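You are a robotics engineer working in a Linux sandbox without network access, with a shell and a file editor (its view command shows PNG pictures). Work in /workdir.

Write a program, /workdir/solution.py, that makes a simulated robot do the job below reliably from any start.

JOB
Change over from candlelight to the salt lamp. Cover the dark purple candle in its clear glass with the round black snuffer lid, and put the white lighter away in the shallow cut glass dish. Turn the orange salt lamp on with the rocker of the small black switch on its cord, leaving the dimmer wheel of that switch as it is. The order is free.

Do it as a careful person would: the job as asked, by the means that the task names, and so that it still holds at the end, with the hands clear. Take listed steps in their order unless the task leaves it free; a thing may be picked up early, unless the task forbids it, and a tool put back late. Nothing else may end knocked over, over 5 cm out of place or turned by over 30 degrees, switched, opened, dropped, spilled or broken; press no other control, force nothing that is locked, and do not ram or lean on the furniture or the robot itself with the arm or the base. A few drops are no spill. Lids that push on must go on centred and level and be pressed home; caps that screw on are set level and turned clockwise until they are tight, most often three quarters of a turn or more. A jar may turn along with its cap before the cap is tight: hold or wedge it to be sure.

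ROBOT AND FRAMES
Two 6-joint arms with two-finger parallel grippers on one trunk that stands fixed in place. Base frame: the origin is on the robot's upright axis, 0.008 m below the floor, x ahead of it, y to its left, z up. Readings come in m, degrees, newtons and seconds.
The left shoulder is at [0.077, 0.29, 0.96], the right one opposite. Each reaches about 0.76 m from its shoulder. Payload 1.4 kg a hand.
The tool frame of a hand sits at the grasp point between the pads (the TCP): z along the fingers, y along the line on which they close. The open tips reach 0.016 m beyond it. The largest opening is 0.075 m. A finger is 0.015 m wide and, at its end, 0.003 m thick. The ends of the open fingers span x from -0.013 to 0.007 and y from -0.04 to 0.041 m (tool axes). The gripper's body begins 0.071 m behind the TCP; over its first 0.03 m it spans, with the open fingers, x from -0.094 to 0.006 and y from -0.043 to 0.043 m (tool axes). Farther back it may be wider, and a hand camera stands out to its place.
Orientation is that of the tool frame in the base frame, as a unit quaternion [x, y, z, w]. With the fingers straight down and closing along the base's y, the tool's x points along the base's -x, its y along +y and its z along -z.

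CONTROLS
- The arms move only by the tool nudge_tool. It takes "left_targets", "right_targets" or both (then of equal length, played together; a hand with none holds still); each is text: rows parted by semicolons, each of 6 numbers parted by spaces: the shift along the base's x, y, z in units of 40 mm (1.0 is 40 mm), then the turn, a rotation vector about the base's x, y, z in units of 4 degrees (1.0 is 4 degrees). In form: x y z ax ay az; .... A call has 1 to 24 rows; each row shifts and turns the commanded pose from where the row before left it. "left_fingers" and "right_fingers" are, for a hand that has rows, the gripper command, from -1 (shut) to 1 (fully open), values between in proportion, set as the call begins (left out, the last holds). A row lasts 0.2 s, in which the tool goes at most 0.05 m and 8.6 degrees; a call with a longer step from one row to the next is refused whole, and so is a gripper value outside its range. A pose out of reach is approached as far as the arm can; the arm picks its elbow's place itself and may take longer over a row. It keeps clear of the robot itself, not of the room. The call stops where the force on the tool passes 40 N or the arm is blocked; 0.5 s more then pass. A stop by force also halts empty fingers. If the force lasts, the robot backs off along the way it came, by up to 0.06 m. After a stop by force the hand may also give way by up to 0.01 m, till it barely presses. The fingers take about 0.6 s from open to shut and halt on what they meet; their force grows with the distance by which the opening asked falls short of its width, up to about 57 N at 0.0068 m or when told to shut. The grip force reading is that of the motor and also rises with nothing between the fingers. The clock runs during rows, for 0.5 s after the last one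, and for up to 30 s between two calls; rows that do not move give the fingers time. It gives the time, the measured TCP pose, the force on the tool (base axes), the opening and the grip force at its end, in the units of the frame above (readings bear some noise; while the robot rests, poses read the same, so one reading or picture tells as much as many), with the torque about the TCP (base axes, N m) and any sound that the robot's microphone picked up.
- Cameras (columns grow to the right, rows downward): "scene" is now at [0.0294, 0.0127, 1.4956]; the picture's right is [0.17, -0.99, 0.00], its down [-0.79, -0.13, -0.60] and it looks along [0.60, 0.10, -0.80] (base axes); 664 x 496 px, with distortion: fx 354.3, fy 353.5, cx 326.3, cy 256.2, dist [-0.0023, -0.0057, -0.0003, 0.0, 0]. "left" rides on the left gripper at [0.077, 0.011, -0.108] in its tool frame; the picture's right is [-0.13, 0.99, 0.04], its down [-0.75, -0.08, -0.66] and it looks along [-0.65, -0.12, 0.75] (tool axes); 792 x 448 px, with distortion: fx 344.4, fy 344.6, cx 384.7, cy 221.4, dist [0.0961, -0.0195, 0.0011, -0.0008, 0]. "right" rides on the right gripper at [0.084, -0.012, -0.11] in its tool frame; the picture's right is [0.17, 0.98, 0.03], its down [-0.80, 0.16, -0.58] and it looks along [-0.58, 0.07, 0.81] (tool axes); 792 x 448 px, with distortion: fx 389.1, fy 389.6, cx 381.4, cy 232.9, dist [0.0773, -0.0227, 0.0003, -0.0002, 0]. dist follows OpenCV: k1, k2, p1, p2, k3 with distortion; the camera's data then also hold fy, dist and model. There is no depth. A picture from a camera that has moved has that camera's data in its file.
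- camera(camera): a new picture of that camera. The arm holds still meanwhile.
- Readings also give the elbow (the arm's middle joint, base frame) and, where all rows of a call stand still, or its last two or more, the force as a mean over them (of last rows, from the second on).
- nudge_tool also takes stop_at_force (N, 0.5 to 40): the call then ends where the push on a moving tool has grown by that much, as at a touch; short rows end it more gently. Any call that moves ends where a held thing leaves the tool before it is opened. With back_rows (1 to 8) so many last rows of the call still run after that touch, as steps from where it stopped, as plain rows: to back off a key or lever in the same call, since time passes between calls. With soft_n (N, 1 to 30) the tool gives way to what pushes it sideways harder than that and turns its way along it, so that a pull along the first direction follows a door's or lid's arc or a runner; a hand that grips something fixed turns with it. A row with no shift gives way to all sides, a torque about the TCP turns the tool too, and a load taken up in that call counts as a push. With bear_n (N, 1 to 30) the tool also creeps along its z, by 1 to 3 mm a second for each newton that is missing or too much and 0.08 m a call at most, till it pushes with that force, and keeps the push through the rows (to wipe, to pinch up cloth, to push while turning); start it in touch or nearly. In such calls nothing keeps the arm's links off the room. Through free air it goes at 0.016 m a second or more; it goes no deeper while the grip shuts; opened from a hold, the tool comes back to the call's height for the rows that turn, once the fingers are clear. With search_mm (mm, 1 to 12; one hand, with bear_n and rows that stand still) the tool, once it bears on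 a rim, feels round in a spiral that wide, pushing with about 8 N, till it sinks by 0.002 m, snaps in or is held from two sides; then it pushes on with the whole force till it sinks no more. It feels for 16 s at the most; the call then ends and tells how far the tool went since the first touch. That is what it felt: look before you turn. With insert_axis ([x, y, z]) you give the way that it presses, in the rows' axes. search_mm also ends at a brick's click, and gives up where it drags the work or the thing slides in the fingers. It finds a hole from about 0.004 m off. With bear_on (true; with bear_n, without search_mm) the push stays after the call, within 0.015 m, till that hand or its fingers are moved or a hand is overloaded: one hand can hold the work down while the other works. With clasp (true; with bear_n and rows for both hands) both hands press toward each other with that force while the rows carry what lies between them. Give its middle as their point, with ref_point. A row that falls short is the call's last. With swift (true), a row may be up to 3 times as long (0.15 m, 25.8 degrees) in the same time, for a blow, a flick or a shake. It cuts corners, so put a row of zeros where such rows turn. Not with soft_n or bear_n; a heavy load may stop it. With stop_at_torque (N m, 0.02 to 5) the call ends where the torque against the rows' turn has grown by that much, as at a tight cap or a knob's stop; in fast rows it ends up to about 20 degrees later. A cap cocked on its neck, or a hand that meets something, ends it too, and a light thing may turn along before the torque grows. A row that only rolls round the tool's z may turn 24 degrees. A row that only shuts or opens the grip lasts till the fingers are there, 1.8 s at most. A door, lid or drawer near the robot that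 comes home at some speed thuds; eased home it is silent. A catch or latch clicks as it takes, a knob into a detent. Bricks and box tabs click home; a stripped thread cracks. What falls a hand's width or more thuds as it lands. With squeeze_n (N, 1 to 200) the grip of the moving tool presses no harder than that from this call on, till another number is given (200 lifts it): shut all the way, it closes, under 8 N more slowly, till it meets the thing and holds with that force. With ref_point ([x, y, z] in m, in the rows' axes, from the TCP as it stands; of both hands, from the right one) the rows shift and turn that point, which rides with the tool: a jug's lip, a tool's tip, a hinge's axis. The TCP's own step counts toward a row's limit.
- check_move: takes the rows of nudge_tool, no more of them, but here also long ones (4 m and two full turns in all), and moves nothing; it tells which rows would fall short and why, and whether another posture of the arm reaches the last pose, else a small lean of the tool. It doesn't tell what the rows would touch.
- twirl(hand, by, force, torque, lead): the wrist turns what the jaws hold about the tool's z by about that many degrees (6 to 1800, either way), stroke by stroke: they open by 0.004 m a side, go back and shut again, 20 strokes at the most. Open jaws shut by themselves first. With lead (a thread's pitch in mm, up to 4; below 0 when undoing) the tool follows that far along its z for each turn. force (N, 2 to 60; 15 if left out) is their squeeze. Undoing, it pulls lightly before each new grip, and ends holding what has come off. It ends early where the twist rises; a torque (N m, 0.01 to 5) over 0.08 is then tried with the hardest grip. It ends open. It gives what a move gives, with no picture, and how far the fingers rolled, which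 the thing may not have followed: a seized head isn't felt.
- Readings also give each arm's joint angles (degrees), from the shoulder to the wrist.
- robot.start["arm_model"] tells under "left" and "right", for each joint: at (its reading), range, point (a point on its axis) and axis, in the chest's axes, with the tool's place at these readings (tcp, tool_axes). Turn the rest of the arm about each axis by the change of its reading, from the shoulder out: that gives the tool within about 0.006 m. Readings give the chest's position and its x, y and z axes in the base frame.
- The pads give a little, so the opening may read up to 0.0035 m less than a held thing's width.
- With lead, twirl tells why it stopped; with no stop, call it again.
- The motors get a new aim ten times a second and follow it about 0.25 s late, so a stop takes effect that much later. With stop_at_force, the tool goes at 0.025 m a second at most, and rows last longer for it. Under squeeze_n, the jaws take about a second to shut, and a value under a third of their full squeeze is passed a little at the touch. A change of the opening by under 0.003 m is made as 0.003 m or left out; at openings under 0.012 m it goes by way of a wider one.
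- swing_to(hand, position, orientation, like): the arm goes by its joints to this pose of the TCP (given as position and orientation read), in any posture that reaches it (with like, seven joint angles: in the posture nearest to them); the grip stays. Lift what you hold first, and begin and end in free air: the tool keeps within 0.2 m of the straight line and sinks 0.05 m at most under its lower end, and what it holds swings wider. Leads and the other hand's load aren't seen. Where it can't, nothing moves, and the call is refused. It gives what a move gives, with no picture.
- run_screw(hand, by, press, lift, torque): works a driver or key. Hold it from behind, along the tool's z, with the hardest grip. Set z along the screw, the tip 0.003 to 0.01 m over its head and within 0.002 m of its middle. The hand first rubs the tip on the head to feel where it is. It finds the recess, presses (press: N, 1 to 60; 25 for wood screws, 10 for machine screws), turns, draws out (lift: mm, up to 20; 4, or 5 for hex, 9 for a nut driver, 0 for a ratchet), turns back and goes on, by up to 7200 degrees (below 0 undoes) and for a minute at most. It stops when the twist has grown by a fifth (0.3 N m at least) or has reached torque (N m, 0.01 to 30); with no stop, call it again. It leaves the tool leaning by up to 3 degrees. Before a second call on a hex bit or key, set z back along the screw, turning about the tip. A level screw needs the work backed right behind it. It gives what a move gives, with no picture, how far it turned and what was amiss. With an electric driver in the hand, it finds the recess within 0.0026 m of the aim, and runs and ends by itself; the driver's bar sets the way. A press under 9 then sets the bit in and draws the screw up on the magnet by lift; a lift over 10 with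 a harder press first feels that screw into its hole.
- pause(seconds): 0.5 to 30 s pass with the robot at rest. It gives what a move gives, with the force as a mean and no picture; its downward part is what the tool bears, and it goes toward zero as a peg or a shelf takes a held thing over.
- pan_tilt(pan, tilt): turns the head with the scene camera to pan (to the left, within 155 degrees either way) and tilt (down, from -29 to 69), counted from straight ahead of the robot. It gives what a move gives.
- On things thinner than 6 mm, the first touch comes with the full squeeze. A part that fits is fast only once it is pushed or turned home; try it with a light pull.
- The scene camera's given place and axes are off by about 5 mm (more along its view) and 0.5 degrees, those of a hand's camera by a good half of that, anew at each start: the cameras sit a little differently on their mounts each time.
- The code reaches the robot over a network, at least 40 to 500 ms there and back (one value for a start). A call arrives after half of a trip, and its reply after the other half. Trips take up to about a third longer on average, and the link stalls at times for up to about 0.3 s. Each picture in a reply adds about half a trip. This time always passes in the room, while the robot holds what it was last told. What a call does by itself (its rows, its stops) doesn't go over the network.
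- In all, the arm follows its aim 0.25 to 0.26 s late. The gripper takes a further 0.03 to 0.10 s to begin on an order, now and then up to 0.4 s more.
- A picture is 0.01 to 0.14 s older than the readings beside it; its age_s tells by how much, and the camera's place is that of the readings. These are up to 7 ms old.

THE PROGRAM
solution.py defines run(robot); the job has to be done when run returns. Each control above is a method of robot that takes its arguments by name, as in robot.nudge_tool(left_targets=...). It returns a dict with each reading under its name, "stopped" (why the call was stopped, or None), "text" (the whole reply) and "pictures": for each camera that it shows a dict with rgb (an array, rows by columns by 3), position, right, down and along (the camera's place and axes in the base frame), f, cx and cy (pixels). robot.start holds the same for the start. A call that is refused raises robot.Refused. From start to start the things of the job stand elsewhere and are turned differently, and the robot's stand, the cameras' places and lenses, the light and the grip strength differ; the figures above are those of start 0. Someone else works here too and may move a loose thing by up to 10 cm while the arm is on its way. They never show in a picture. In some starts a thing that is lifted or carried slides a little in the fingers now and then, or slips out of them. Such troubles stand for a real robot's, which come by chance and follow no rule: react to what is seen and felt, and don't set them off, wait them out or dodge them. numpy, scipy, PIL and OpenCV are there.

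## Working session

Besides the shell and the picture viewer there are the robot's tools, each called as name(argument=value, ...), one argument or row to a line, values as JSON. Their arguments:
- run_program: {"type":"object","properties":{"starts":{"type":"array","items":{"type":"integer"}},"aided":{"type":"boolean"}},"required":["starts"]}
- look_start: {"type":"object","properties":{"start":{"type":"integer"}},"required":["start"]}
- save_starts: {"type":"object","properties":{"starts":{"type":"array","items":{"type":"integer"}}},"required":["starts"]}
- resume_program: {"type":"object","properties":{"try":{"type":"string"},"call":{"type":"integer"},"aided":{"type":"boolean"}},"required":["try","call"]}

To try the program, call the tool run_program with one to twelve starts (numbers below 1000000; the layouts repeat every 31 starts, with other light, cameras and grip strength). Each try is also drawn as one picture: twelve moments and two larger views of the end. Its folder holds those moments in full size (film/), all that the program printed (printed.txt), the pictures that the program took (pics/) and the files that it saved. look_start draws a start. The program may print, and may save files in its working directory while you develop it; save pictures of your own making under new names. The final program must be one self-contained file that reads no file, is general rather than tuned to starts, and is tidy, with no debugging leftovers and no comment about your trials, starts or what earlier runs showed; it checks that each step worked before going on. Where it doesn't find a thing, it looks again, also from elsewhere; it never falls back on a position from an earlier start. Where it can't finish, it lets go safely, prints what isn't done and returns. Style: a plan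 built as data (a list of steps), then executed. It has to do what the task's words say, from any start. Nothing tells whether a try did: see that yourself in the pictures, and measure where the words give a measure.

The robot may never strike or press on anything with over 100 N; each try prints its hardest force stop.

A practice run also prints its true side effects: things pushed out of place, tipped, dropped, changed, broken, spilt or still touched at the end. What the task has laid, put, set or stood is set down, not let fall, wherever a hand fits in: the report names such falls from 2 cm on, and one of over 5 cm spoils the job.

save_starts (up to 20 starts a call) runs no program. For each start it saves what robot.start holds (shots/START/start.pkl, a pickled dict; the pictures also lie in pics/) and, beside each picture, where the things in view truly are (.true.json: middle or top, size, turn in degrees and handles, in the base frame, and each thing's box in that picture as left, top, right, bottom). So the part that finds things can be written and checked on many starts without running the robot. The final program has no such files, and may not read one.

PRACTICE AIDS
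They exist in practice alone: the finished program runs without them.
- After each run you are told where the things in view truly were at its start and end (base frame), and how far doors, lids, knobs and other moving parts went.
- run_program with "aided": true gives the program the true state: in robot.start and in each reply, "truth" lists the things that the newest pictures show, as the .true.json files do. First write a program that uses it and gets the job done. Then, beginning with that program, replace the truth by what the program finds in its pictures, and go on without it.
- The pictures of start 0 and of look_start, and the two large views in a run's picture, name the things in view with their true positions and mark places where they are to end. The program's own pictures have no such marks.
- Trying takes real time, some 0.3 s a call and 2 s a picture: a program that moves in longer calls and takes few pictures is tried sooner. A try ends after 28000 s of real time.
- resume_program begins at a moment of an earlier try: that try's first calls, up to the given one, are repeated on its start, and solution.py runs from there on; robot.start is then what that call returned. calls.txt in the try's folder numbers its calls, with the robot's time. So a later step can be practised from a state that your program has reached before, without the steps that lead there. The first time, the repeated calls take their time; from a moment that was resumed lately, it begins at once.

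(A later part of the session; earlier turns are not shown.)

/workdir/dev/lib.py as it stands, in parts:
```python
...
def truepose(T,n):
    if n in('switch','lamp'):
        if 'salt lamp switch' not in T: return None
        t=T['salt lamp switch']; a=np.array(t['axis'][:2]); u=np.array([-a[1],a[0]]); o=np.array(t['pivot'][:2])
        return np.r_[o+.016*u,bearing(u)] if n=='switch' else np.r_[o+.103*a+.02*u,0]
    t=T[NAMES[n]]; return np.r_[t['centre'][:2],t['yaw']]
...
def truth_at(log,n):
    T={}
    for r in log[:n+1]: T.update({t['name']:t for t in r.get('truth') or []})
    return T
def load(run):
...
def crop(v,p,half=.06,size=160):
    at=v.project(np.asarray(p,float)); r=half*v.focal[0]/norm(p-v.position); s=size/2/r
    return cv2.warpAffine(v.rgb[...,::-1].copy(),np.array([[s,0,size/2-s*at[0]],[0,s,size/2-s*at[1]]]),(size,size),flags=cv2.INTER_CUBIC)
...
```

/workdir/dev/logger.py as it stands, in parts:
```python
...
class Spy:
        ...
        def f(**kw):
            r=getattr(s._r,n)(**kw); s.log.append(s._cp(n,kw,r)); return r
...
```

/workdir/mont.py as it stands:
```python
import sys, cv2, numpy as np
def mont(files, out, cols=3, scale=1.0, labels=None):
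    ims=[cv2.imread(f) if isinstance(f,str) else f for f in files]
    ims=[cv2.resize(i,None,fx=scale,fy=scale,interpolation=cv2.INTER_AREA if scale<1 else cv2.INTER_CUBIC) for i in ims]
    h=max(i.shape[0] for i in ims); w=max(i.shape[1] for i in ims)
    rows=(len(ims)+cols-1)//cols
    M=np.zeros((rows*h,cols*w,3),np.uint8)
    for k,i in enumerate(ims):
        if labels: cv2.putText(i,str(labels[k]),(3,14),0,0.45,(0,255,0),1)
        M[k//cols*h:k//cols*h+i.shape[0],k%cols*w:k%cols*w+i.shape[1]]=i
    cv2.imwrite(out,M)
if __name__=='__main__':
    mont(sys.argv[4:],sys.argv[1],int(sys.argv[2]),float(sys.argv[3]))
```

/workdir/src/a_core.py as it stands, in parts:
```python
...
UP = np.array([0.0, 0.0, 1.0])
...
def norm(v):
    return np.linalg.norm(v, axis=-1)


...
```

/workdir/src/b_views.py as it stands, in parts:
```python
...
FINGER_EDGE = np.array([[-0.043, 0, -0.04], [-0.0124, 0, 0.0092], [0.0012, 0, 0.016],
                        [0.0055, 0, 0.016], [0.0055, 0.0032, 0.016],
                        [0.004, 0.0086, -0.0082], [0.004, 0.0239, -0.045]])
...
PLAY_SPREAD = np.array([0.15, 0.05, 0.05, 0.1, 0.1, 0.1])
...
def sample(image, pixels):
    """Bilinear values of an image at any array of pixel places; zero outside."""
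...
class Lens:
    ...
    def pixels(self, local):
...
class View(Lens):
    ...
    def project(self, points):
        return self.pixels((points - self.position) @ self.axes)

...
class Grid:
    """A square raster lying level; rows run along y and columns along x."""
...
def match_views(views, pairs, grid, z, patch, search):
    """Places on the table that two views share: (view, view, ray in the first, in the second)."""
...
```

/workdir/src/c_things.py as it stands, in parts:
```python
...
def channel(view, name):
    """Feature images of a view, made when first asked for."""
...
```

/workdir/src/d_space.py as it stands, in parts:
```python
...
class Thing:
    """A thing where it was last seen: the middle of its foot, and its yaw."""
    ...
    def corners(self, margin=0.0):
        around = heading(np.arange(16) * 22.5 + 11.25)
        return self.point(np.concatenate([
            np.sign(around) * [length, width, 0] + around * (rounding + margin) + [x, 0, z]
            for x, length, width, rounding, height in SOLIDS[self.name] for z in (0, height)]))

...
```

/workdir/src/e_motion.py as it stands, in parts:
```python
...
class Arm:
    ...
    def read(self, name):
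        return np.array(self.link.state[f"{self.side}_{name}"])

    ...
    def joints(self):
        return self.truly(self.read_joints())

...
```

View /workdir/tmp.png

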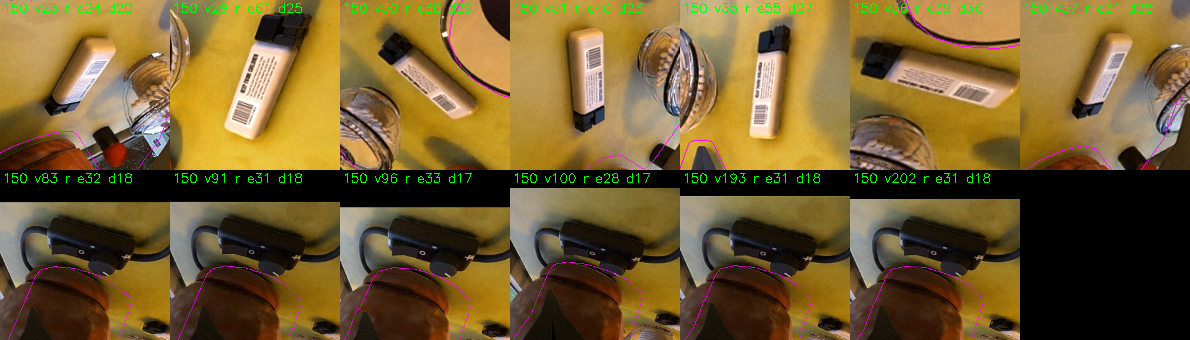

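```bash
cd /workdir && cat > dev/t47.py <<'EOF'
exec(open('dev/lib.py').read())
sc=load('runs/'+sys.argv[1]); cal=sc.calibration; V=cal.views; n1=V[-1].ncall
np.set_printoptions(precision=2)
for s in cal.fix: f=cal.fix[s]; print(s,f[:6],f[6:9]*1000,f[9:12],f[12:15]*1000,f[15:])
sc.things={x[3][0]:Thing(x[3][0],x[3][1][[0,1,3]],x[3][1][2]) for x in sc.d['notes'] if x[2]=='find' and x[0]<=n1 and x[3][1] is not None}
cen=np.mean([sc.things[n].foot for n in('lamp','lid','candle')],0)
M=match_views(V,[(j,i) for j in range(len(V)) for i in range(j)],Grid(cen,.3,.001),cal.table,12,10)
def land(v,r): d=v.axes@r; return v.position+d*(cal.table-v.position[2])/d[2]
E=[[] for v in V]
for i,j,a,b in M: e=land(V[i],a)-land(V[j],b); E[i].append(e); E[j].append(-e)
for k,v in enumerate(V):
    e=np.array(E[k]).reshape(-1,3)*1000
    print(k,v.camera[0],None if v.joints is None else v.joints.round(),'n',len(e),'ok',(norm(e)<1.5).sum(),'med',np.median(e,0)[:2].round(1),'play',(v.play/PLAY_SPREAD).round())
ims=[]
for a in sc.workers:
    im=np.mean([v.rgb for v in V if v.camera==a.side],0).astype(np.uint8)[...,::-1].copy(); im=cv2.convertScaleAbs(im,alpha=1.6)
    for sg in(1,-1):
        for p in a.camera.pixels(((FINGER_EDGE+[0,.0375,0])*[1,sg,1]-a.camera.place)@a.camera.axes): cv2.circle(im,p.round().astype(int).tolist(),1,(0,0,255),-1)
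    ims.append(im[170:400,130:680])
cv2.imwrite('tmp.png',np.hstack(ims))
EOF
python3 dev/t47.py 032_start150
```

```text
left [-0.67 -0.32 -0.87  2.66  1.45 -0.72] [ 7.9  -1.89 -0.04] [0.05 0.73 0.36] [ 1.51 -1.24  6.77] [-0.01 -0.11  0.  ]
right [-0.1   0.47 -0.24 -1.44  1.45 -2.46] [-5.23 -0.68  4.93] [-0.36 -0.04 -0.1 ] [-0.69  1.12 -1.42] [-0.06  0.06  0.11]
scene [-0. -0. -0. -0. -0. -0.] [-0. -0. -0.] [-0. -0. -0.] [-0.71 -1.69  6.24] [-0.62  0.03  0.21]
0 s None n 2325 ok 440 med [-0.  0.] play [-0. -0. -0. -0. -0. -0.]
1 l [-55.  20.  76.  45.  14. -97.] n 2211 ok 560 med [-0.   0.2] play [-0.  0. -0. -0. -0.  0.]
2 l [-27.  19.  77.  46. -28. -66.] n 2000 ok 541 med [-0.1 -0.2] play [0. 0. 0. 0. 0. 0.]
3 l [-28.  -4.  75.  84. -17. -31.] n 1961 ok 448 med [-0.   0.1] play [ 1.  0. -0. -0.  1.  0.]
4 l [-29.   8.  78.  77.  -4.   8.] n 1871 ok 367 med [ 0. -0.] play [ 0. -0. -0. -0. -0. -0.]
5 l [ -5.   5.  76.  68. -16.  52.] n 1592 ok 258 med [-0.  -0.2] play [0. 0. 0. 1. 0. 0.]
6 l [-22.  28.  50.  65.  -3.  76.] n 1619 ok 402 med [0.1 0. ] play [ 1. -0. -0.  0.  0. -0.]
7 l [-43.  29.  62.  48.  26.  96.] n 1483 ok 304 med [0.1 0.2] play [-0. -0. -0.  0. -0. -0.]
8 r [ -5. -10.  98.  64.   6. -98.] n 1489 ok 271 med [-0.  0.] play [-1.  0. -0. -1. -1. -0.]
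9 r [ 17.  30.  54.  68.  -3. -65.] n 1382 ok 275 med [-0. -0.] play [ 0. -0. -0. -0.  0. -0.]
10 r [ 28.  16.  76.  67.  -5. -32.] n 2012 ok 484 med [-0.1  0. ] play [0. 0. 0. 0. 0. 0.]
11 r [ 38. -16.  91.  78.  -5.  -9.] n 2232 ok 465 med [-0. -0.] play [0. 0. 0. 0. 1. 0.]
12 r [46. 14. 56. 82.  1. 33.] n 2446 ok 646 med [-0.  0.] play [-1. -0.  0.  1. -1. -0.]
13 r [12. 28. 57. 65. 24. 85.] n 1646 ok 386 med [0.1 0.3] play [-0. -0. -0. -0. -1. -1.]
14 r [ 39.  -2. 104.  37.  -7.  96.] n 1943 ok 468 med [ 0.1 -0.1] play [ 0. -0. -0. -0. -0.  0.]
15 r [ 19.  65.  34.  59. -20. -55.] n 1356 ok 162 med [ 0.2 -0.2] play [ 1. -0. -0. -0.  1.  0.]
16 r [ 27.  65.  30.  72. -14.   3.] n 2137 ok 552 med [-0.2 -0.1] play [ 0.  1.  0. -0.  1.  0.]
17 r [ 33.  60.  31.  69. -10.  97.] n 1978 ok 468 med [ 0.1 -0. ] play [-0. -0.  0.  0. -0.  0.]
18 l [-30.  58.  39.  66. -12. -67.] n 2557 ok 644 med [-0.1 -0.1] play [-0. -0. -0. -0.  0.  0.]
19 l [-24.  55.  32.  76.   4.  26.] n 1760 ok 390 med [ 0.3 -0.2] play [-0.  0.  0.  0. -1. -0.]
20 l [-35.  63.  36.  67.  14.  96.] n 1616 ok 379 med [-0.   0.2] play [-0.  0.  0. -0. -0. -0.]
```

View /workdir/tmp.png

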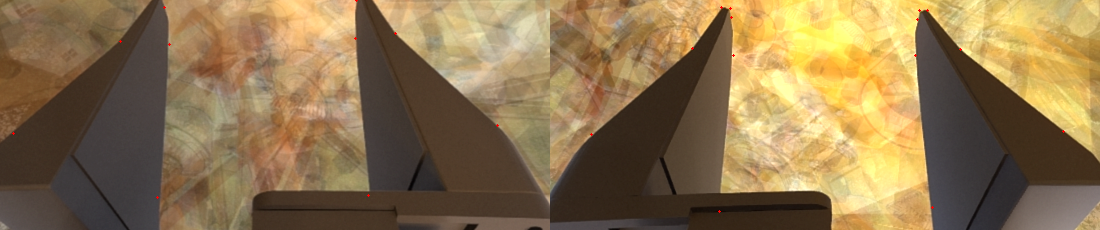

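```bash
cd /workdir && cat > dev/t48.py <<'EOF'
exec(open('dev/lib.py').read())
# run:name:v,v  overlay of the pose believed after that view (green) and the truth in my frame (red)
ims=[]
for a in sys.argv[1:]:
    run,n,ks=a.split(':')[:3]; ch=(a.split(':')+[''])[3]; sc=load('runs/'+run); n1=sc.calibration.views[-1].ncall
    F={x[3][0]:x[3][1] for x in sc.d['notes'] if x[2]=='find' and x[0]<=n1 and x[3][1] is not None}
    for k in map(int,ks.split(',')):
        v=sc.V[k]; f=[x[3][1] for x in sc.d['notes'] if x[2]=='find' and x[3][0]==n and x[3][1] is not None and x[1]<=max(k+2,sc.d['survey'][-1])][-1]
        ths=[(Thing(n,f[[0,1,3]],f[2]),(0,255,0))]
        if sc.T:
            off=np.mean([F[m][:2]-truepose(sc.T,m)[:2] for m in('lid','candle')],0); ths.append((Thing(n,truepose(truth_at(sc.log,max(v.ncall,n1)),n)+np.r_[off,0],f[2]),(0,0,255)))
        P=f[:3]+.008*UP; w=copy(v)
        if ch: c=channel(v,ch); w.rgb=np.dstack([np.clip((c-sample(c,v.project(P)))*150+160,0,255).astype(np.uint8)]*3)
        im=crop(w,P,.06,200); at=v.project(P); s=100/(.06*v.focal[0]/norm(P-v.position))
        for t,c in ths: cv2.polylines(im,[cv2.convexHull(((v.project(t.corners())-at)*s+100).astype(np.int32))],True,c)
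        cv2.putText(im,'v%d %s'%(k,v.camera[0]),(2,12),0,.42,(0,255,0)); ims.append(im)
ims+=[ims[0]*0]*(-len(ims)%6)
cv2.imwrite('tmp.png',np.vstack([np.hstack(ims[i:i+6]) for i in range(0,len(ims),6)]))
EOF
python3 dev/t48.py 032_start150:lighter:10,16,29,30,31,66 032_start150:lighter:10,16,29,30,31,66:pale; python3 - <<'EOF'
import pickle,glob
for r in sorted(glob.glob('/workdir/runs/03*/log.pkl')):
    L=pickle.load(open(r,'rb'))['log']; T={}
    for x in L[:60]: T.update({t['name']:t for t in x.get('truth') or []})
    print(r[14:26],[T[n].get('size') for n in('lighter','cord switch','glass candle','cut glass dish') if n in T])
EOF
```

```text
030_start15/ [[0.08, 0.022, 0.012], [0.062, 0.024, 0.014], [0.058, 0.058, 0.076], [0.082, 0.082, 0.022]]
030_start18/ [[0.08, 0.022, 0.012], [0.062, 0.024, 0.014], [0.058, 0.058, 0.076], [0.082, 0.082, 0.022]]
030_start24/ [[0.08, 0.022, 0.012], [0.062, 0.024, 0.014], [0.058, 0.058, 0.076], [0.082, 0.082, 0.022]]
031_start126 [[0.08, 0.022, 0.012], [0.062, 0.024, 0.014], [0.058, 0.058, 0.076], [0.082, 0.082, 0.022]]
031_start130 [[0.08, 0.022, 0.012], [0.062, 0.024, 0.014], [0.058, 0.058, 0.076], [0.082, 0.082, 0.022]]
031_start136 [[0.08, 0.022, 0.012], [0.062, 0.024, 0.014], [0.058, 0.058, 0.076], [0.082, 0.082, 0.022]]
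031_start138 [[0.08, 0.022, 0.012], [0.062, 0.024, 0.014], [0.058, 0.058, 0.076], [0.082, 0.082, 0.022]]
031_start140 [[0.08, 0.022, 0.012], [0.058, 0.058, 0.076], [0.082, 0.082, 0.022]]
032_start129 [[0.08, 0.022, 0.012], [0.062, 0.024, 0.014], [0.058, 0.058, 0.076], [0.082, 0.082, 0.022]]
032_start132 [[0.08, 0.022, 0.012], [0.062, 0.024, 0.014], [0.058, 0.058, 0.076], [0.082, 0.082, 0.022]]
032_start140 [[0.08, 0.022, 0.012], [0.062, 0.024, 0.014], [0.058, 0.058, 0.076], [0.082, 0.082, 0.022]]
032_start144 [[0.08, 0.022, 0.012], [0.062, 0.024, 0.014], [0.058, 0.058, 0.076], [0.082, 0.082, 0.022]]
032_start150 [[0.08, 0.022, 0.012], [0.062, 0.024, 0.014], [0.058, 0.058, 0.076], [0.082, 0.082, 0.022]]
```

View /workdir/tmp.png

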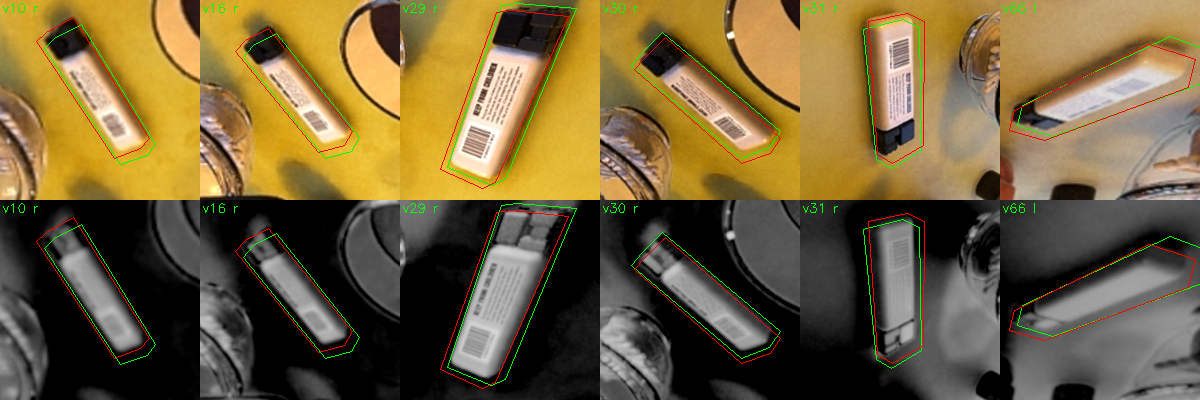

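```bash
cd /workdir && ls && ls src dev && wc -l src/* && cat build.sh && cat dev/ed.py
```

```text
__pycache__
bak1
bak2
bak3
build.sh
dev
mont.py
o1
o2
pics
runs
shots
solution.py
src
start0
summ.py
t1.py
tmp.png
tmp_a.png
v
dev:
base0.py
base1.py
brief.py
calls.py
ed.py
ev.py
feas.py
fingerfit.py
fingerfit2.py
fiterr.py
fric.py
glances.pkl
lib.py
logger.py
m_021_start30.pkl
m_021_start4.pkl
mkset.py
p1.py
p2.py
p3.py
p5.py
p6.py
plot.py
pres.npy
resume.py
run.py
set.pkl
stiff.py
story.py
survey0.py
t10.py
t11.py
t12.py
t13.py
t14.py
t15.py
t16.py
t17.py
t18.py
t19.py
t2.py
t20.py
t21.py
t22.py
t23.py
t24.py
t25.py
t26.py
t27.py
t28.py
t29.py
t3.py
t30.py
t31.py
t32.py
t33.py
t4.py
t40.py
t41.py
t42.py
t43.py
t44.py
t45.py
t46.py
t47.py
t48.py
t5.py
t6.py
t7.py
t8.py
t9.py
tr.py
x1.py
x2.py
x3.py
x4.py
x5.py
x6.py
x7.py
x8.py
x9.py

src:
a_core.py
b_views.py
c_things.py
d_space.py
e_motion.py
f_eyes.py
g_plans.py
h_job.py
  141 src/a_core.py
  308 src/b_views.py
  250 src/c_things.py
  189 src/d_space.py
  212 src/e_motion.py
  273 src/f_eyes.py
  276 src/g_plans.py
  256 src/h_job.py
 1905 total
#!/bin/bash
# usage: build.sh [dev files...]
cd /workdir; cat src/*.py "$@" > solution.py; python3 -m py_compile solution.py && wc -l solution.py
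def sub(f,a,b,n=1):
    f=f if '/' in f else __import__('glob').glob('/workdir/src/'+f+'_*.py')[0]
    s=open(f).read(); assert s.count(a)>=1,(f,a); open(f,'w').write(s.replace(a,b) if n==0 else s.replace(a,b,n))
def span(f,a,b,new):
    f=f if '/' in f else __import__('glob').glob('/workdir/src/'+f+'_*.py')[0]
    s=open(f).read(); i=s.index(a); j=s.index(b,i) if b else len(s); open(f,'w').write(s[:i]+new+s[j:])
```

```bash
cd /workdir && cat src/a_core.py src/b_views.py
```

```text
from copy import copy
from typing import Callable, NamedTuple

import cv2
import numpy as np
from scipy import ndimage
from scipy.sparse.csgraph import dijkstra
from scipy.spatial.transform import Rotation, Slerp

# ---------------------------------------------------------------------------
# Arm geometry. Joints: base yaw, shoulder, elbow, wrist pitch, wrist yaw, roll.
# ---------------------------------------------------------------------------

SIDES = ("left", "right")
ARM_BASE = {"left": np.array([0.06, 0.3, 0.9602]), "right": np.array([0.06, -0.3, 0.9602])}
UPPER_ARM, FOREARM, FOREARM_BEND = 0.264, np.hypot(0.245, 0.06), np.arctan2(0.06, 0.245)
JOINT_LOW = np.array([-140, -80, 23, -86, -80, -115])
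JOINT_HIGH = np.array([140, 115, 165, 86, 80, 115])
FOLDED, STRETCHED = np.array([0.0, -10, 103, 78, 0, 0]), np.array([0.0, 80, 23, 30, 0, 0])
# Degrees by which each joint's motor, and the link behind it, give way to a newton metre.
MOTOR_GIVE = np.degrees(1 / np.array([80, 80, 80, 10, 10, 10]))
LINK_GIVE = np.array([0, 0.045, 0.045, 0.2, 0.2, 0.2])
FULL_OPENING, TIP = 0.075, 0.016
UP = np.array([0.0, 0.0, 1.0])
FINGERS_DOWN = np.diag([-1.0, 1, -1])

# The parts of a camera's corrections ("fix"): those of its arm, and those of its mount.
OFFSETS, BASE_SHIFT, BASE_TURN = slice(0, 6), slice(6, 9), slice(9, 12)
MOUNT_SHIFT, MOUNT_TURN = slice(12, 15), slice(15, 18)


def turn(axis, degrees):
    """Rotation matrices about base axis 0, 1 or 2."""
    angle = np.radians(np.asarray(degrees, float))
    i, j = (axis + 1) % 3, (axis + 2) % 3
    R = np.zeros(angle.shape + (3, 3))
    R[..., axis, axis] = 1
    R[..., i, i] = R[..., j, j] = np.cos(angle)
    R[..., j, i], R[..., i, j] = np.sin(angle), -np.sin(angle)
    return R


def heading(degrees):
    return turn(2, degrees)[..., 0]


def bearing(v):
    return np.degrees(np.arctan2(v[..., 1], v[..., 0]))


def wrap(degrees, period=360):
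    return (degrees + period / 2) % period - period / 2


def norm(v):
    return np.linalg.norm(v, axis=-1)


def unit(v):
    return v / (norm(v)[..., None] + 1e-12)


def rotate(R, v):
    return (R @ np.asarray(v, float)[..., None])[..., 0]


def rotvec(R):
    return Rotation.from_matrix(R).as_rotvec(degrees=True)


def spin(vector):
    matrices = Rotation.from_rotvec(np.reshape(vector, (-1, 3)), degrees=True).as_matrix()
    return matrices.reshape(np.shape(vector) + (3,))


def mesh(*axes):
    return [a.ravel() for a in np.meshgrid(*axes, indexing="ij")]


def portions(items, size):
    return [items[first:first + size] for first in range(0, len(items), size)]


def links(side, q):
    """Elbow, wrist, wrist yaw joint, TCP and tool axes at joint angles q."""
    R = turn(2, q[..., 0])
    shoulder = ARM_BASE[side] + R @ [0.02, 0, 0]
    R = R @ turn(1, q[..., 1])
    elbow = shoulder + R @ [0, 0, UPPER_ARM]
    R = R @ turn(1, q[..., 2] - 90)
    wrist = elbow + R @ [0.245, 0, 0.06]
    R = R @ turn(1, q[..., 3])
    knuckle = wrist + R @ [0.074, 0, 0.04]
    centre = wrist + R @ [0.074, 0, 0]
    R = R @ turn(2, q[..., 4]) @ turn(1, 90) @ turn(2, q[..., 5])
    return elbow, wrist, knuckle, centre + R @ [0.044, 0, 0.1663], R


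def forward(side, q):
    return links(side, q)[3:]


def inverse(side, p, R):
    """Joint angles for tool poses; a pose out of reach gets a straight elbow."""
    centre = p - R @ [0.044, 0, 0.1663] - ARM_BASE[side]
    yaw = bearing(centre)
    local = turn(2, -yaw) @ R
    x, z = local[..., 0], local[..., 2]
    pitch = np.arctan2(-z[..., 2], z[..., 0])
    out = norm(centre[..., :2]) - 0.02 - 0.074 * np.cos(pitch)
    up = centre[..., 2] + 0.074 * np.sin(pitch)
    cosine = (out ** 2 + up ** 2 - UPPER_ARM ** 2 - FOREARM ** 2) / (2 * UPPER_ARM * FOREARM)
    bend = np.arccos(np.clip(cosine, -1, 1))
    rise = np.arctan2(up, out) + np.arctan2(FOREARM * np.sin(bend),
                                            UPPER_ARM + FOREARM * np.cos(bend))
    elbow = bend + FOREARM_BEND
    under = np.stack([-np.sin(pitch), 0 * pitch, -np.cos(pitch)], -1)
    roll = np.arctan2((np.cross(under, x) * z).sum(-1), (under * x).sum(-1))
    return np.degrees(np.stack([np.radians(yaw), np.pi / 2 - rise, elbow, pitch + rise - elbow,
                                np.arcsin(np.clip(z[..., 1], -1, 1)), roll], -1))


def sag(q):
    """How far the links bend under their weight, as joint angles."""
    slopes = np.radians(np.cumsum(q[..., 1:4], -1) - [90, 104, 90])
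    torques = np.cumsum((np.cos(slopes) * [8.1, 4.7, 1.4])[..., ::-1], -1)[..., ::-1]
    return torques @ np.eye(3, 6, 1) * LINK_GIVE


def true_joints(side, q, fix):
    """The joint angles at which an arm stands when it reads q.

    The readings also err as if the arm's base stood askew; that fades as the elbow comes straight."""
    p, R = forward(side, q)
    tilt = spin(0.01 * fix[..., BASE_TURN])
    moved = ARM_BASE[side] + rotate(tilt, p - ARM_BASE[side]) + 0.01 * fix[..., BASE_SHIFT]
    change = 100 * wrap(inverse(side, moved, tilt @ R) - inverse(side, p, R))
    change /= np.maximum(abs(change).max(-1, keepdims=True) / 8.7, 1)
    return q + fix[..., OFFSETS] + sag(q) + change


# ---------------------------------------------------------------------------
# Pictures, and the calibration of arms and cameras from them.
# ---------------------------------------------------------------------------

# Outline of a finger as its hand's camera sees it (tool axes, y from the pad).
FINGER_EDGE = np.array([[-0.043, 0, -0.04], [-0.0124, 0, 0.0092], [0.0012, 0, 0.016],
                        [0.0055, 0, 0.016], [0.0055, 0.0032, 0.016],
                        [0.004, 0.0086, -0.0082], [0.004, 0.0239, -0.045]])
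FINGER_ROOT = np.array([[0.005, 0.028, -0.052], [0.005, 0.028, -0.095], [-0.06, 0, -0.07]])
CARRIAGE = np.array([[0.006, y, z] for y, z in
                     [(-0.065, -0.06), (0.065, -0.06), (0.065, -0.1), (-0.065, -0.1)]])

HAND_SPREAD = np.r_[1.5, 1, 1, 3.5, 2, 3, [0.02] * 3, 0.3, 1.5, 1.5, 0.002, 0.002, 0.004, [0.3] * 3]
SCENE_SPREAD = np.r_[[0] * 12, 0.003, 0.003, 0.006, [0.5] * 3]
PLAY_SPREAD = np.array([0.15, 0.05, 0.05, 0.1, 0.1, 0.1])
NUDGE = 1e-3
# Straight ahead of its base, with the fingers down, an arm reads its fingertips' place best.
WELL_READ = np.array([[x, 0, z] for x in (0.2, 0.42) for z in (-0.15, 0)])


def blur(image, sigma):
    return cv2.GaussianBlur(image.astype(np.float32), (0, 0), sigma)


def disc(radius):
    size = 2 * int(round(radius)) + 1
    return cv2.getStructuringElement(cv2.MORPH_ELLIPSE, (size, size))


def sample(image, pixels):
    """Bilinear values of an image at any array of pixel places; zero outside."""
    flat = pixels.reshape(-1, 2).astype(np.float32)
    table = np.resize(flat, (len(flat) // 512 + 1, 512, 2))
    values = cv2.remap(image, table, None, cv2.INTER_LINEAR)
    return values.reshape((-1,) + image.shape[2:])[:len(flat)].reshape(
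        pixels.shape[:-1] + image.shape[2:])


class Lens:
    def __init__(self, picture):
        self.focal = np.array([picture["f"], picture.get("fy", picture["f"])])
        self.middle = np.array([picture["cx"], picture["cy"]])
        self.dist = picture.get("dist", np.zeros(5))
        self.shape = picture["rgb"].shape[:2]

    def pixels(self, local):
        depth = np.maximum(local[..., 2], 1e-3)
        x, y = local[..., 0] / depth, local[..., 1] / depth
        k1, k2, p1, p2, _ = self.dist
        r2 = np.minimum(x * x + y * y, 2.5)
        xy = np.clip(x * y, -1, 1)
        gain = 1 + r2 * (k1 + k2 * r2)
        u = x * gain + 2 * p1 * xy + p2 * (r2 + 2 * np.minimum(x * x, 2.5))
        v = y * gain + 2 * p2 * xy + p1 * (r2 + 2 * np.minimum(y * y, 2.5))
        return np.clip(np.stack([u, v], -1) * self.focal + self.middle, -5000, 5000)


class HandCamera(Lens):
    def __init__(self, start, side):
        picture = start["pictures"][side]
        super().__init__(picture)
        tool = Rotation.from_quat(start[side + "_orientation"]).as_matrix()
        self.place = (np.array(picture["position"]) - start[side + "_position"]) @ tool
        self.axes = tool.T @ np.array([picture[k] for k in ("right", "down", "along")]).T

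    def unmasked(self, opening, load=()):
        """The part of the picture that neither the gripper nor its load hides."""
        finger = np.r_[FINGER_EDGE, FINGER_ROOT] + [0, opening / 2, 0]
        outlines = [self.pixels((part - self.place) @ self.axes).astype(np.int32)
                    for part in (finger, finger * [1, -1, 1], CARRIAGE)]
        if len(load):
            outlines.append(cv2.convexHull(
                self.pixels((load - self.place) @ self.axes).astype(np.int32)))
        mask = np.ones(self.shape, np.uint8)
        for outline in outlines:
            cv2.fillPoly(mask, [outline], 0)
        return cv2.erode(mask, disc(6)).astype(np.float32)

    def align(self, views):
        """Corrects the camera's place by where the open fingers show; returns the shift."""
        mean = blur(np.mean([v.rgb.max(2) / v.rgb.mean() for v in views], 0), 1.2)
        points, normals = [], []
        for sign in (1, -1):
            edge = (FINGER_EDGE + [0, FULL_OPENING / 2, 0]) * [1, sign, 1]
            edge = (edge - self.place) @ self.axes
            for a, b, count in zip(edge, edge[1:], (10, 4, 1, 4, 8, 10)):
                along = unit(self.pixels(b) - self.pixels(a))
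                points += [a + (b - a) * (k + 0.5) / count for k in range(count)]
                normals += [sign * 1.5 * np.array([along[1], -along[0]])] * count
        shift = np.zeros(3)
        for span, count in ((0.013, 27), (0.0015, 13)):
            shifts = shift + np.stack(mesh(*[np.linspace(-span, span, count)] * 3), -1)
            at = self.pixels(np.array(points) - shifts[:, None])
            shift = shifts[(sample(mean, at + normals) - sample(mean, at - normals)).sum(1).argmax()]
        self.place = self.place + self.axes @ shift
        return shift


class View(Lens):
    """One picture with the best estimate of where it was taken from."""

    def __init__(self, camera, picture, joints=None, slack=0):
        super().__init__(picture)
        self.camera, self.joints, self.slack = camera, joints, slack
        self.rgb = np.asarray(picture["rgb"])
        self.given = (np.array(picture["position"]),
                      np.array([picture[k] for k in ("right", "down", "along")]).T)
        self.position, self.axes = self.given
        self.play, self.channels = np.zeros(6), {}
        self.free = np.ones(self.shape, np.float32)
        self.light = blur(self.rgb @ np.float32([0.4, 0.45, 0.15]), 0.6)

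    def pose(self, fix, play):
        """The camera's place and axes under one or many corrections."""
        position, axes = self.given
        position, axes = position + fix[..., MOUNT_SHIFT] @ axes.T, axes @ spin(fix[..., MOUNT_TURN])
        if self.joints is None:
            return position, axes
        read_p, read_R = forward(self.camera, self.joints)
        p, R = forward(self.camera, true_joints(self.camera, self.joints, fix) + self.slack + play)
        return p + rotate(R @ read_R.T, position - read_p), R @ read_R.T @ axes

    def project(self, points):
        return self.pixels((points - self.position) @ self.axes)

    def sees(self, points):
        return sample(self.free, self.project(points)) > 0.99

    def outline(self, points):
        return cv2.convexHull(self.project(points).astype(np.int32))

    def past(self, screens):
        """The same view without what these sets of corner points hide."""
        view = copy(self)
        view.free = self.free.copy()
        for corners in screens:
            if ((corners - self.position) @ self.axes)[:, 2].min() > 0.01:
                cv2.fillConvexPoly(view.free, self.outline(corners), 0)
        return view


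class Grid:
    """A square raster lying level; rows run along y and columns along x."""

    def __init__(self, centre, half, cell):
        self.cell, self.size = cell, 2 * int(half / cell) + 1
        self.corner = np.array(centre[:2]) - cell * (self.size // 2)
        steps = np.arange(self.size) * cell
        self.xy = (np.stack(np.meshgrid(steps, steps), -1) + self.corner).astype(np.float32)

    def at(self, z):
        return np.dstack([self.xy, np.full(self.xy.shape[:2], z, np.float32)])

    def index(self, points):
        return (points[..., :2] - self.corner) / self.cell

    def point(self, index, z):
        xy = self.corner + np.asarray(index) * self.cell
        return np.concatenate([xy, np.full(xy.shape[:-1] + (1,), z)], -1)


def texture_from_above(view, grid, z, scale):
    """The picture laid onto the table, reduced to its local contrast, and where it counts."""
    points = grid.at(z)
    at = view.project(points)
    valid = (sample(view.free, at) > 0.99) & (unit(points - view.position)[..., 2] < -0.45)
    light = np.log(sample(view.light, at) + 10) * valid
    fine = blur(light, 1) / (blur(valid, 1) + 1e-6)
    coarse = blur(light, scale) / (blur(valid, scale) + 1e-6)
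    return np.tanh((fine - coarse) / 0.15) * valid, valid


def peak_offset(before, top, after):
    return 0.5 * (before - after) / min(before - 2 * top + after, -1e-6)


def match_views(views, pairs, grid, z, patch, search):
    """Places on the table that two views share: (view, view, ray in the first, in the second)."""
    size, flats, usable, corners = 2 * patch + 1, {}, {}, {}
    for i in {i for pair in pairs for i in pair}:
        flat, valid = texture_from_above(views[i], grid, z, patch / 2.5)
        usable[i] = cv2.boxFilter(valid.astype(np.float32), -1, (size, size),
                                  borderType=cv2.BORDER_CONSTANT) > 0.9
        found = cv2.goodFeaturesToTrack(flat, 400, 0.003, patch, blockSize=patch,
                                        mask=usable[i].astype(np.uint8))
        corners[i] = [] if found is None else found[:, 0].astype(int)
        flats[i] = np.pad(flat, patch + search)
    matches = []
    for i, j in pairs:
        for x, y in corners[i]:
            if not usable[j][y, x]:
                continue
            template = flats[i][y + search:y + search + size, x + search:x + search + size]
            window = flats[j][y:y + 2 * search + size, x:x + 2 * search + size]
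            fit = cv2.matchTemplate(window, template, cv2.TM_CCOEFF_NORMED)
            _, best, _, (u, v) = cv2.minMaxLoc(fit)
            if best > 0.65 and 0 < u < 2 * search and 0 < v < 2 * search:
                there = (x + u - search + peak_offset(*fit[v, u - 1:u + 2]),
                         y + v - search + peak_offset(*fit[v - 1:v + 2, u]))
                matches.append((i, j, *[(grid.point(at, z) - w.position) @ w.axes
                                        for w, at in ((views[i], (x, y)), (views[j], there))]))
    return matches


class Calibration:
    """Finds the table's height and the errors of arms and cameras that make the pictures agree."""

    def __init__(self, table):
        self.table = table
        self.fix = {camera: np.zeros(len(HAND_SPREAD)) for camera in SIDES + ("scene",)}
        self.tips, self.views, self.matches = {}, [], []

    def place(self, view):
        view.position, view.axes = view.pose(self.fix[view.camera], view.play)

    def pin_fingers(self, side, camera, views):
        """Notes where the point between the fingertips lies in the camera's axes."""
        given = ([0, 0, TIP] - camera.place) @ camera.axes
        self.fix[side][MOUNT_SHIFT] = shift = camera.align(views)
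        self.tips[side] = given, given - shift

    def add(self, views, centre, half, stages):
        """Takes in new views; a stage is (cell, patch, search, tolerance)."""
        first, kept = len(self.views), self.matches
        self.views += views
        for view in views:
            self.place(view)
        pairs = [(j, i) for j in range(first, len(self.views)) for i in range(j)]
        for cell, patch, search, tolerance in stages:
            grid = Grid(centre, half, cell)
            self.matches = kept + match_views(self.views, pairs, grid, self.table, patch, search)
            if len(self.matches) > len(kept):
                self.adjust(tolerance)

    def expectations(self, side, fix):
        """How far an arm's corrections are from what is known of its fingertips, in spreads."""
        given, seen = self.tips[side]
        miss = rotate(spin(-fix[:, MOUNT_TURN]), given - fix[:, MOUNT_SHIFT]) - seen
        places = ARM_BASE[side] + WELL_READ
        truly = forward(side, true_joints(side, inverse(side, places, FINGERS_DOWN), fix[:, None]))[0]
        return np.c_[miss / [0.0001, 0.0001, 0.0003], (truly - places).reshape(len(fix), -1) / 0.002]

    def adjust(self, tolerance):
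        """Robust Gauss-Newton steps; the unknowns are counted in their expected spreads."""
        views, cameras = self.views, list(self.fix)
        level = len(cameras) * len(HAND_SPREAD)
        fixes = dict(zip(cameras, np.arange(level).reshape(len(cameras), -1)))
        one, two, ray_one, ray_two = map(np.array, zip(*self.matches))
        spread = np.r_[HAND_SPREAD, HAND_SPREAD, SCENE_SPREAD, 0.05, np.tile(PLAY_SPREAD, len(views))]
        now = np.concatenate([self.fix[c] for c in cameras] + [[0]] + [v.play for v in views])
        x = np.divide(now, spread, out=np.zeros(len(now)), where=spread > 0)
        owned = np.array([np.r_[fixes[v.camera], level + 1 + 6 * k + np.arange(6)]
                          for k, v in enumerate(views)])
        rough = np.array([v.camera == "scene" for v in views])
        noise = tolerance + 0.001 * (rough[one] | rough[two])

        def nudged(columns):
            """The present values of some unknowns, then the same with each changed a little."""
            return (x[columns] + NUDGE * np.eye(len(columns) + 1, len(columns), -1)) * spread[columns]

        def pose_and_rates(view, columns):
            position, axes = view.pose(*np.hsplit(nudged(columns), [-6]))
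            turned = (axes[1:] @ np.linalg.inv(axes[0]))[:, [2, 0, 1], [1, 2, 0]]
            return position[0], axes[0], np.c_[position[1:] - position[0], turned].T / NUDGE

        def landing(index, rays, poses):
            """Where rays meet the table, their slopes, and the place's derivatives."""
            position, axes, rates = (np.array(part)[index] for part in zip(*poses))
            d = rotate(axes, rays)
            slope, drop = d[:, :2] / d[:, 2:], self.table + x[level] * spread[level] - position[:, 2:]
            onto = np.concatenate([np.broadcast_to(np.eye(2), (len(d), 2, 2)), -slope[..., None]], 2)
            lever = np.cross((d * drop / d[:, 2:])[:, None], onto)
            jacobian = np.zeros((len(d), 2, len(x)), np.float32)
            np.put_along_axis(jacobian, owned[index, None], np.concatenate([onto, lever], 2) @ rates, 2)
            jacobian[:, :, level] = slope * spread[level]
            return position[:, :2] + slope * drop, slope, jacobian

        for width in (6, 4, 3, 2, 1.5, 1, 1, 1):
            poses = [pose_and_rates(*entry) for entry in zip(views, owned)]
            a, b = landing(one, ray_one, poses), landing(two, ray_two, poses)
            along = unit(a[1] - b[1])
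            frame = np.stack([along, along[:, ::-1] * [1, -1]], 1) / noise[:, None, None]
            miss, jacobian = rotate(frame, a[0] - b[0]), frame.astype(np.float32) @ (a[2] - b[2])
            # A match off the table's plane misses along the parallax, but still tells across it.
            weight = 0.1 / (1 + (np.c_[norm(miss), miss[:, 1]] / width) ** 2) ** 2
            jacobian = jacobian.reshape(-1, len(x))
            weighted = jacobian.T * weight.ravel()
            curvature, gradient = weighted @ jacobian + np.eye(len(x)), weighted @ miss.ravel() + x
            for side in self.tips:
                misses = self.expectations(side, nudged(fixes[side]))
                rates = (misses[1:] - misses[0]) / NUDGE
                curvature[np.ix_(fixes[side], fixes[side])] += rates @ rates.T
                gradient[fixes[side]] += rates @ misses[0]
            x = x - np.linalg.solve(curvature, gradient)
        values = x * spread
        self.table += values[level]
        self.fix = {camera: values[columns] for camera, columns in fixes.items()}
        agreed = norm(miss) < 1.5
        self.support = np.bincount(np.r_[one[agreed], two[agreed]], minlength=len(views))
        for view, columns in zip(views, owned):
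            view.play = values[columns[-6:]]
            self.place(view)


SURVEY_STAGES = [(0.003, 14, 28, 0.008), (0.003, 12, 14, 0.004), (0.002, 10, 10, 0.002),
                 (0.001, 12, 6, 0.0008)]
```

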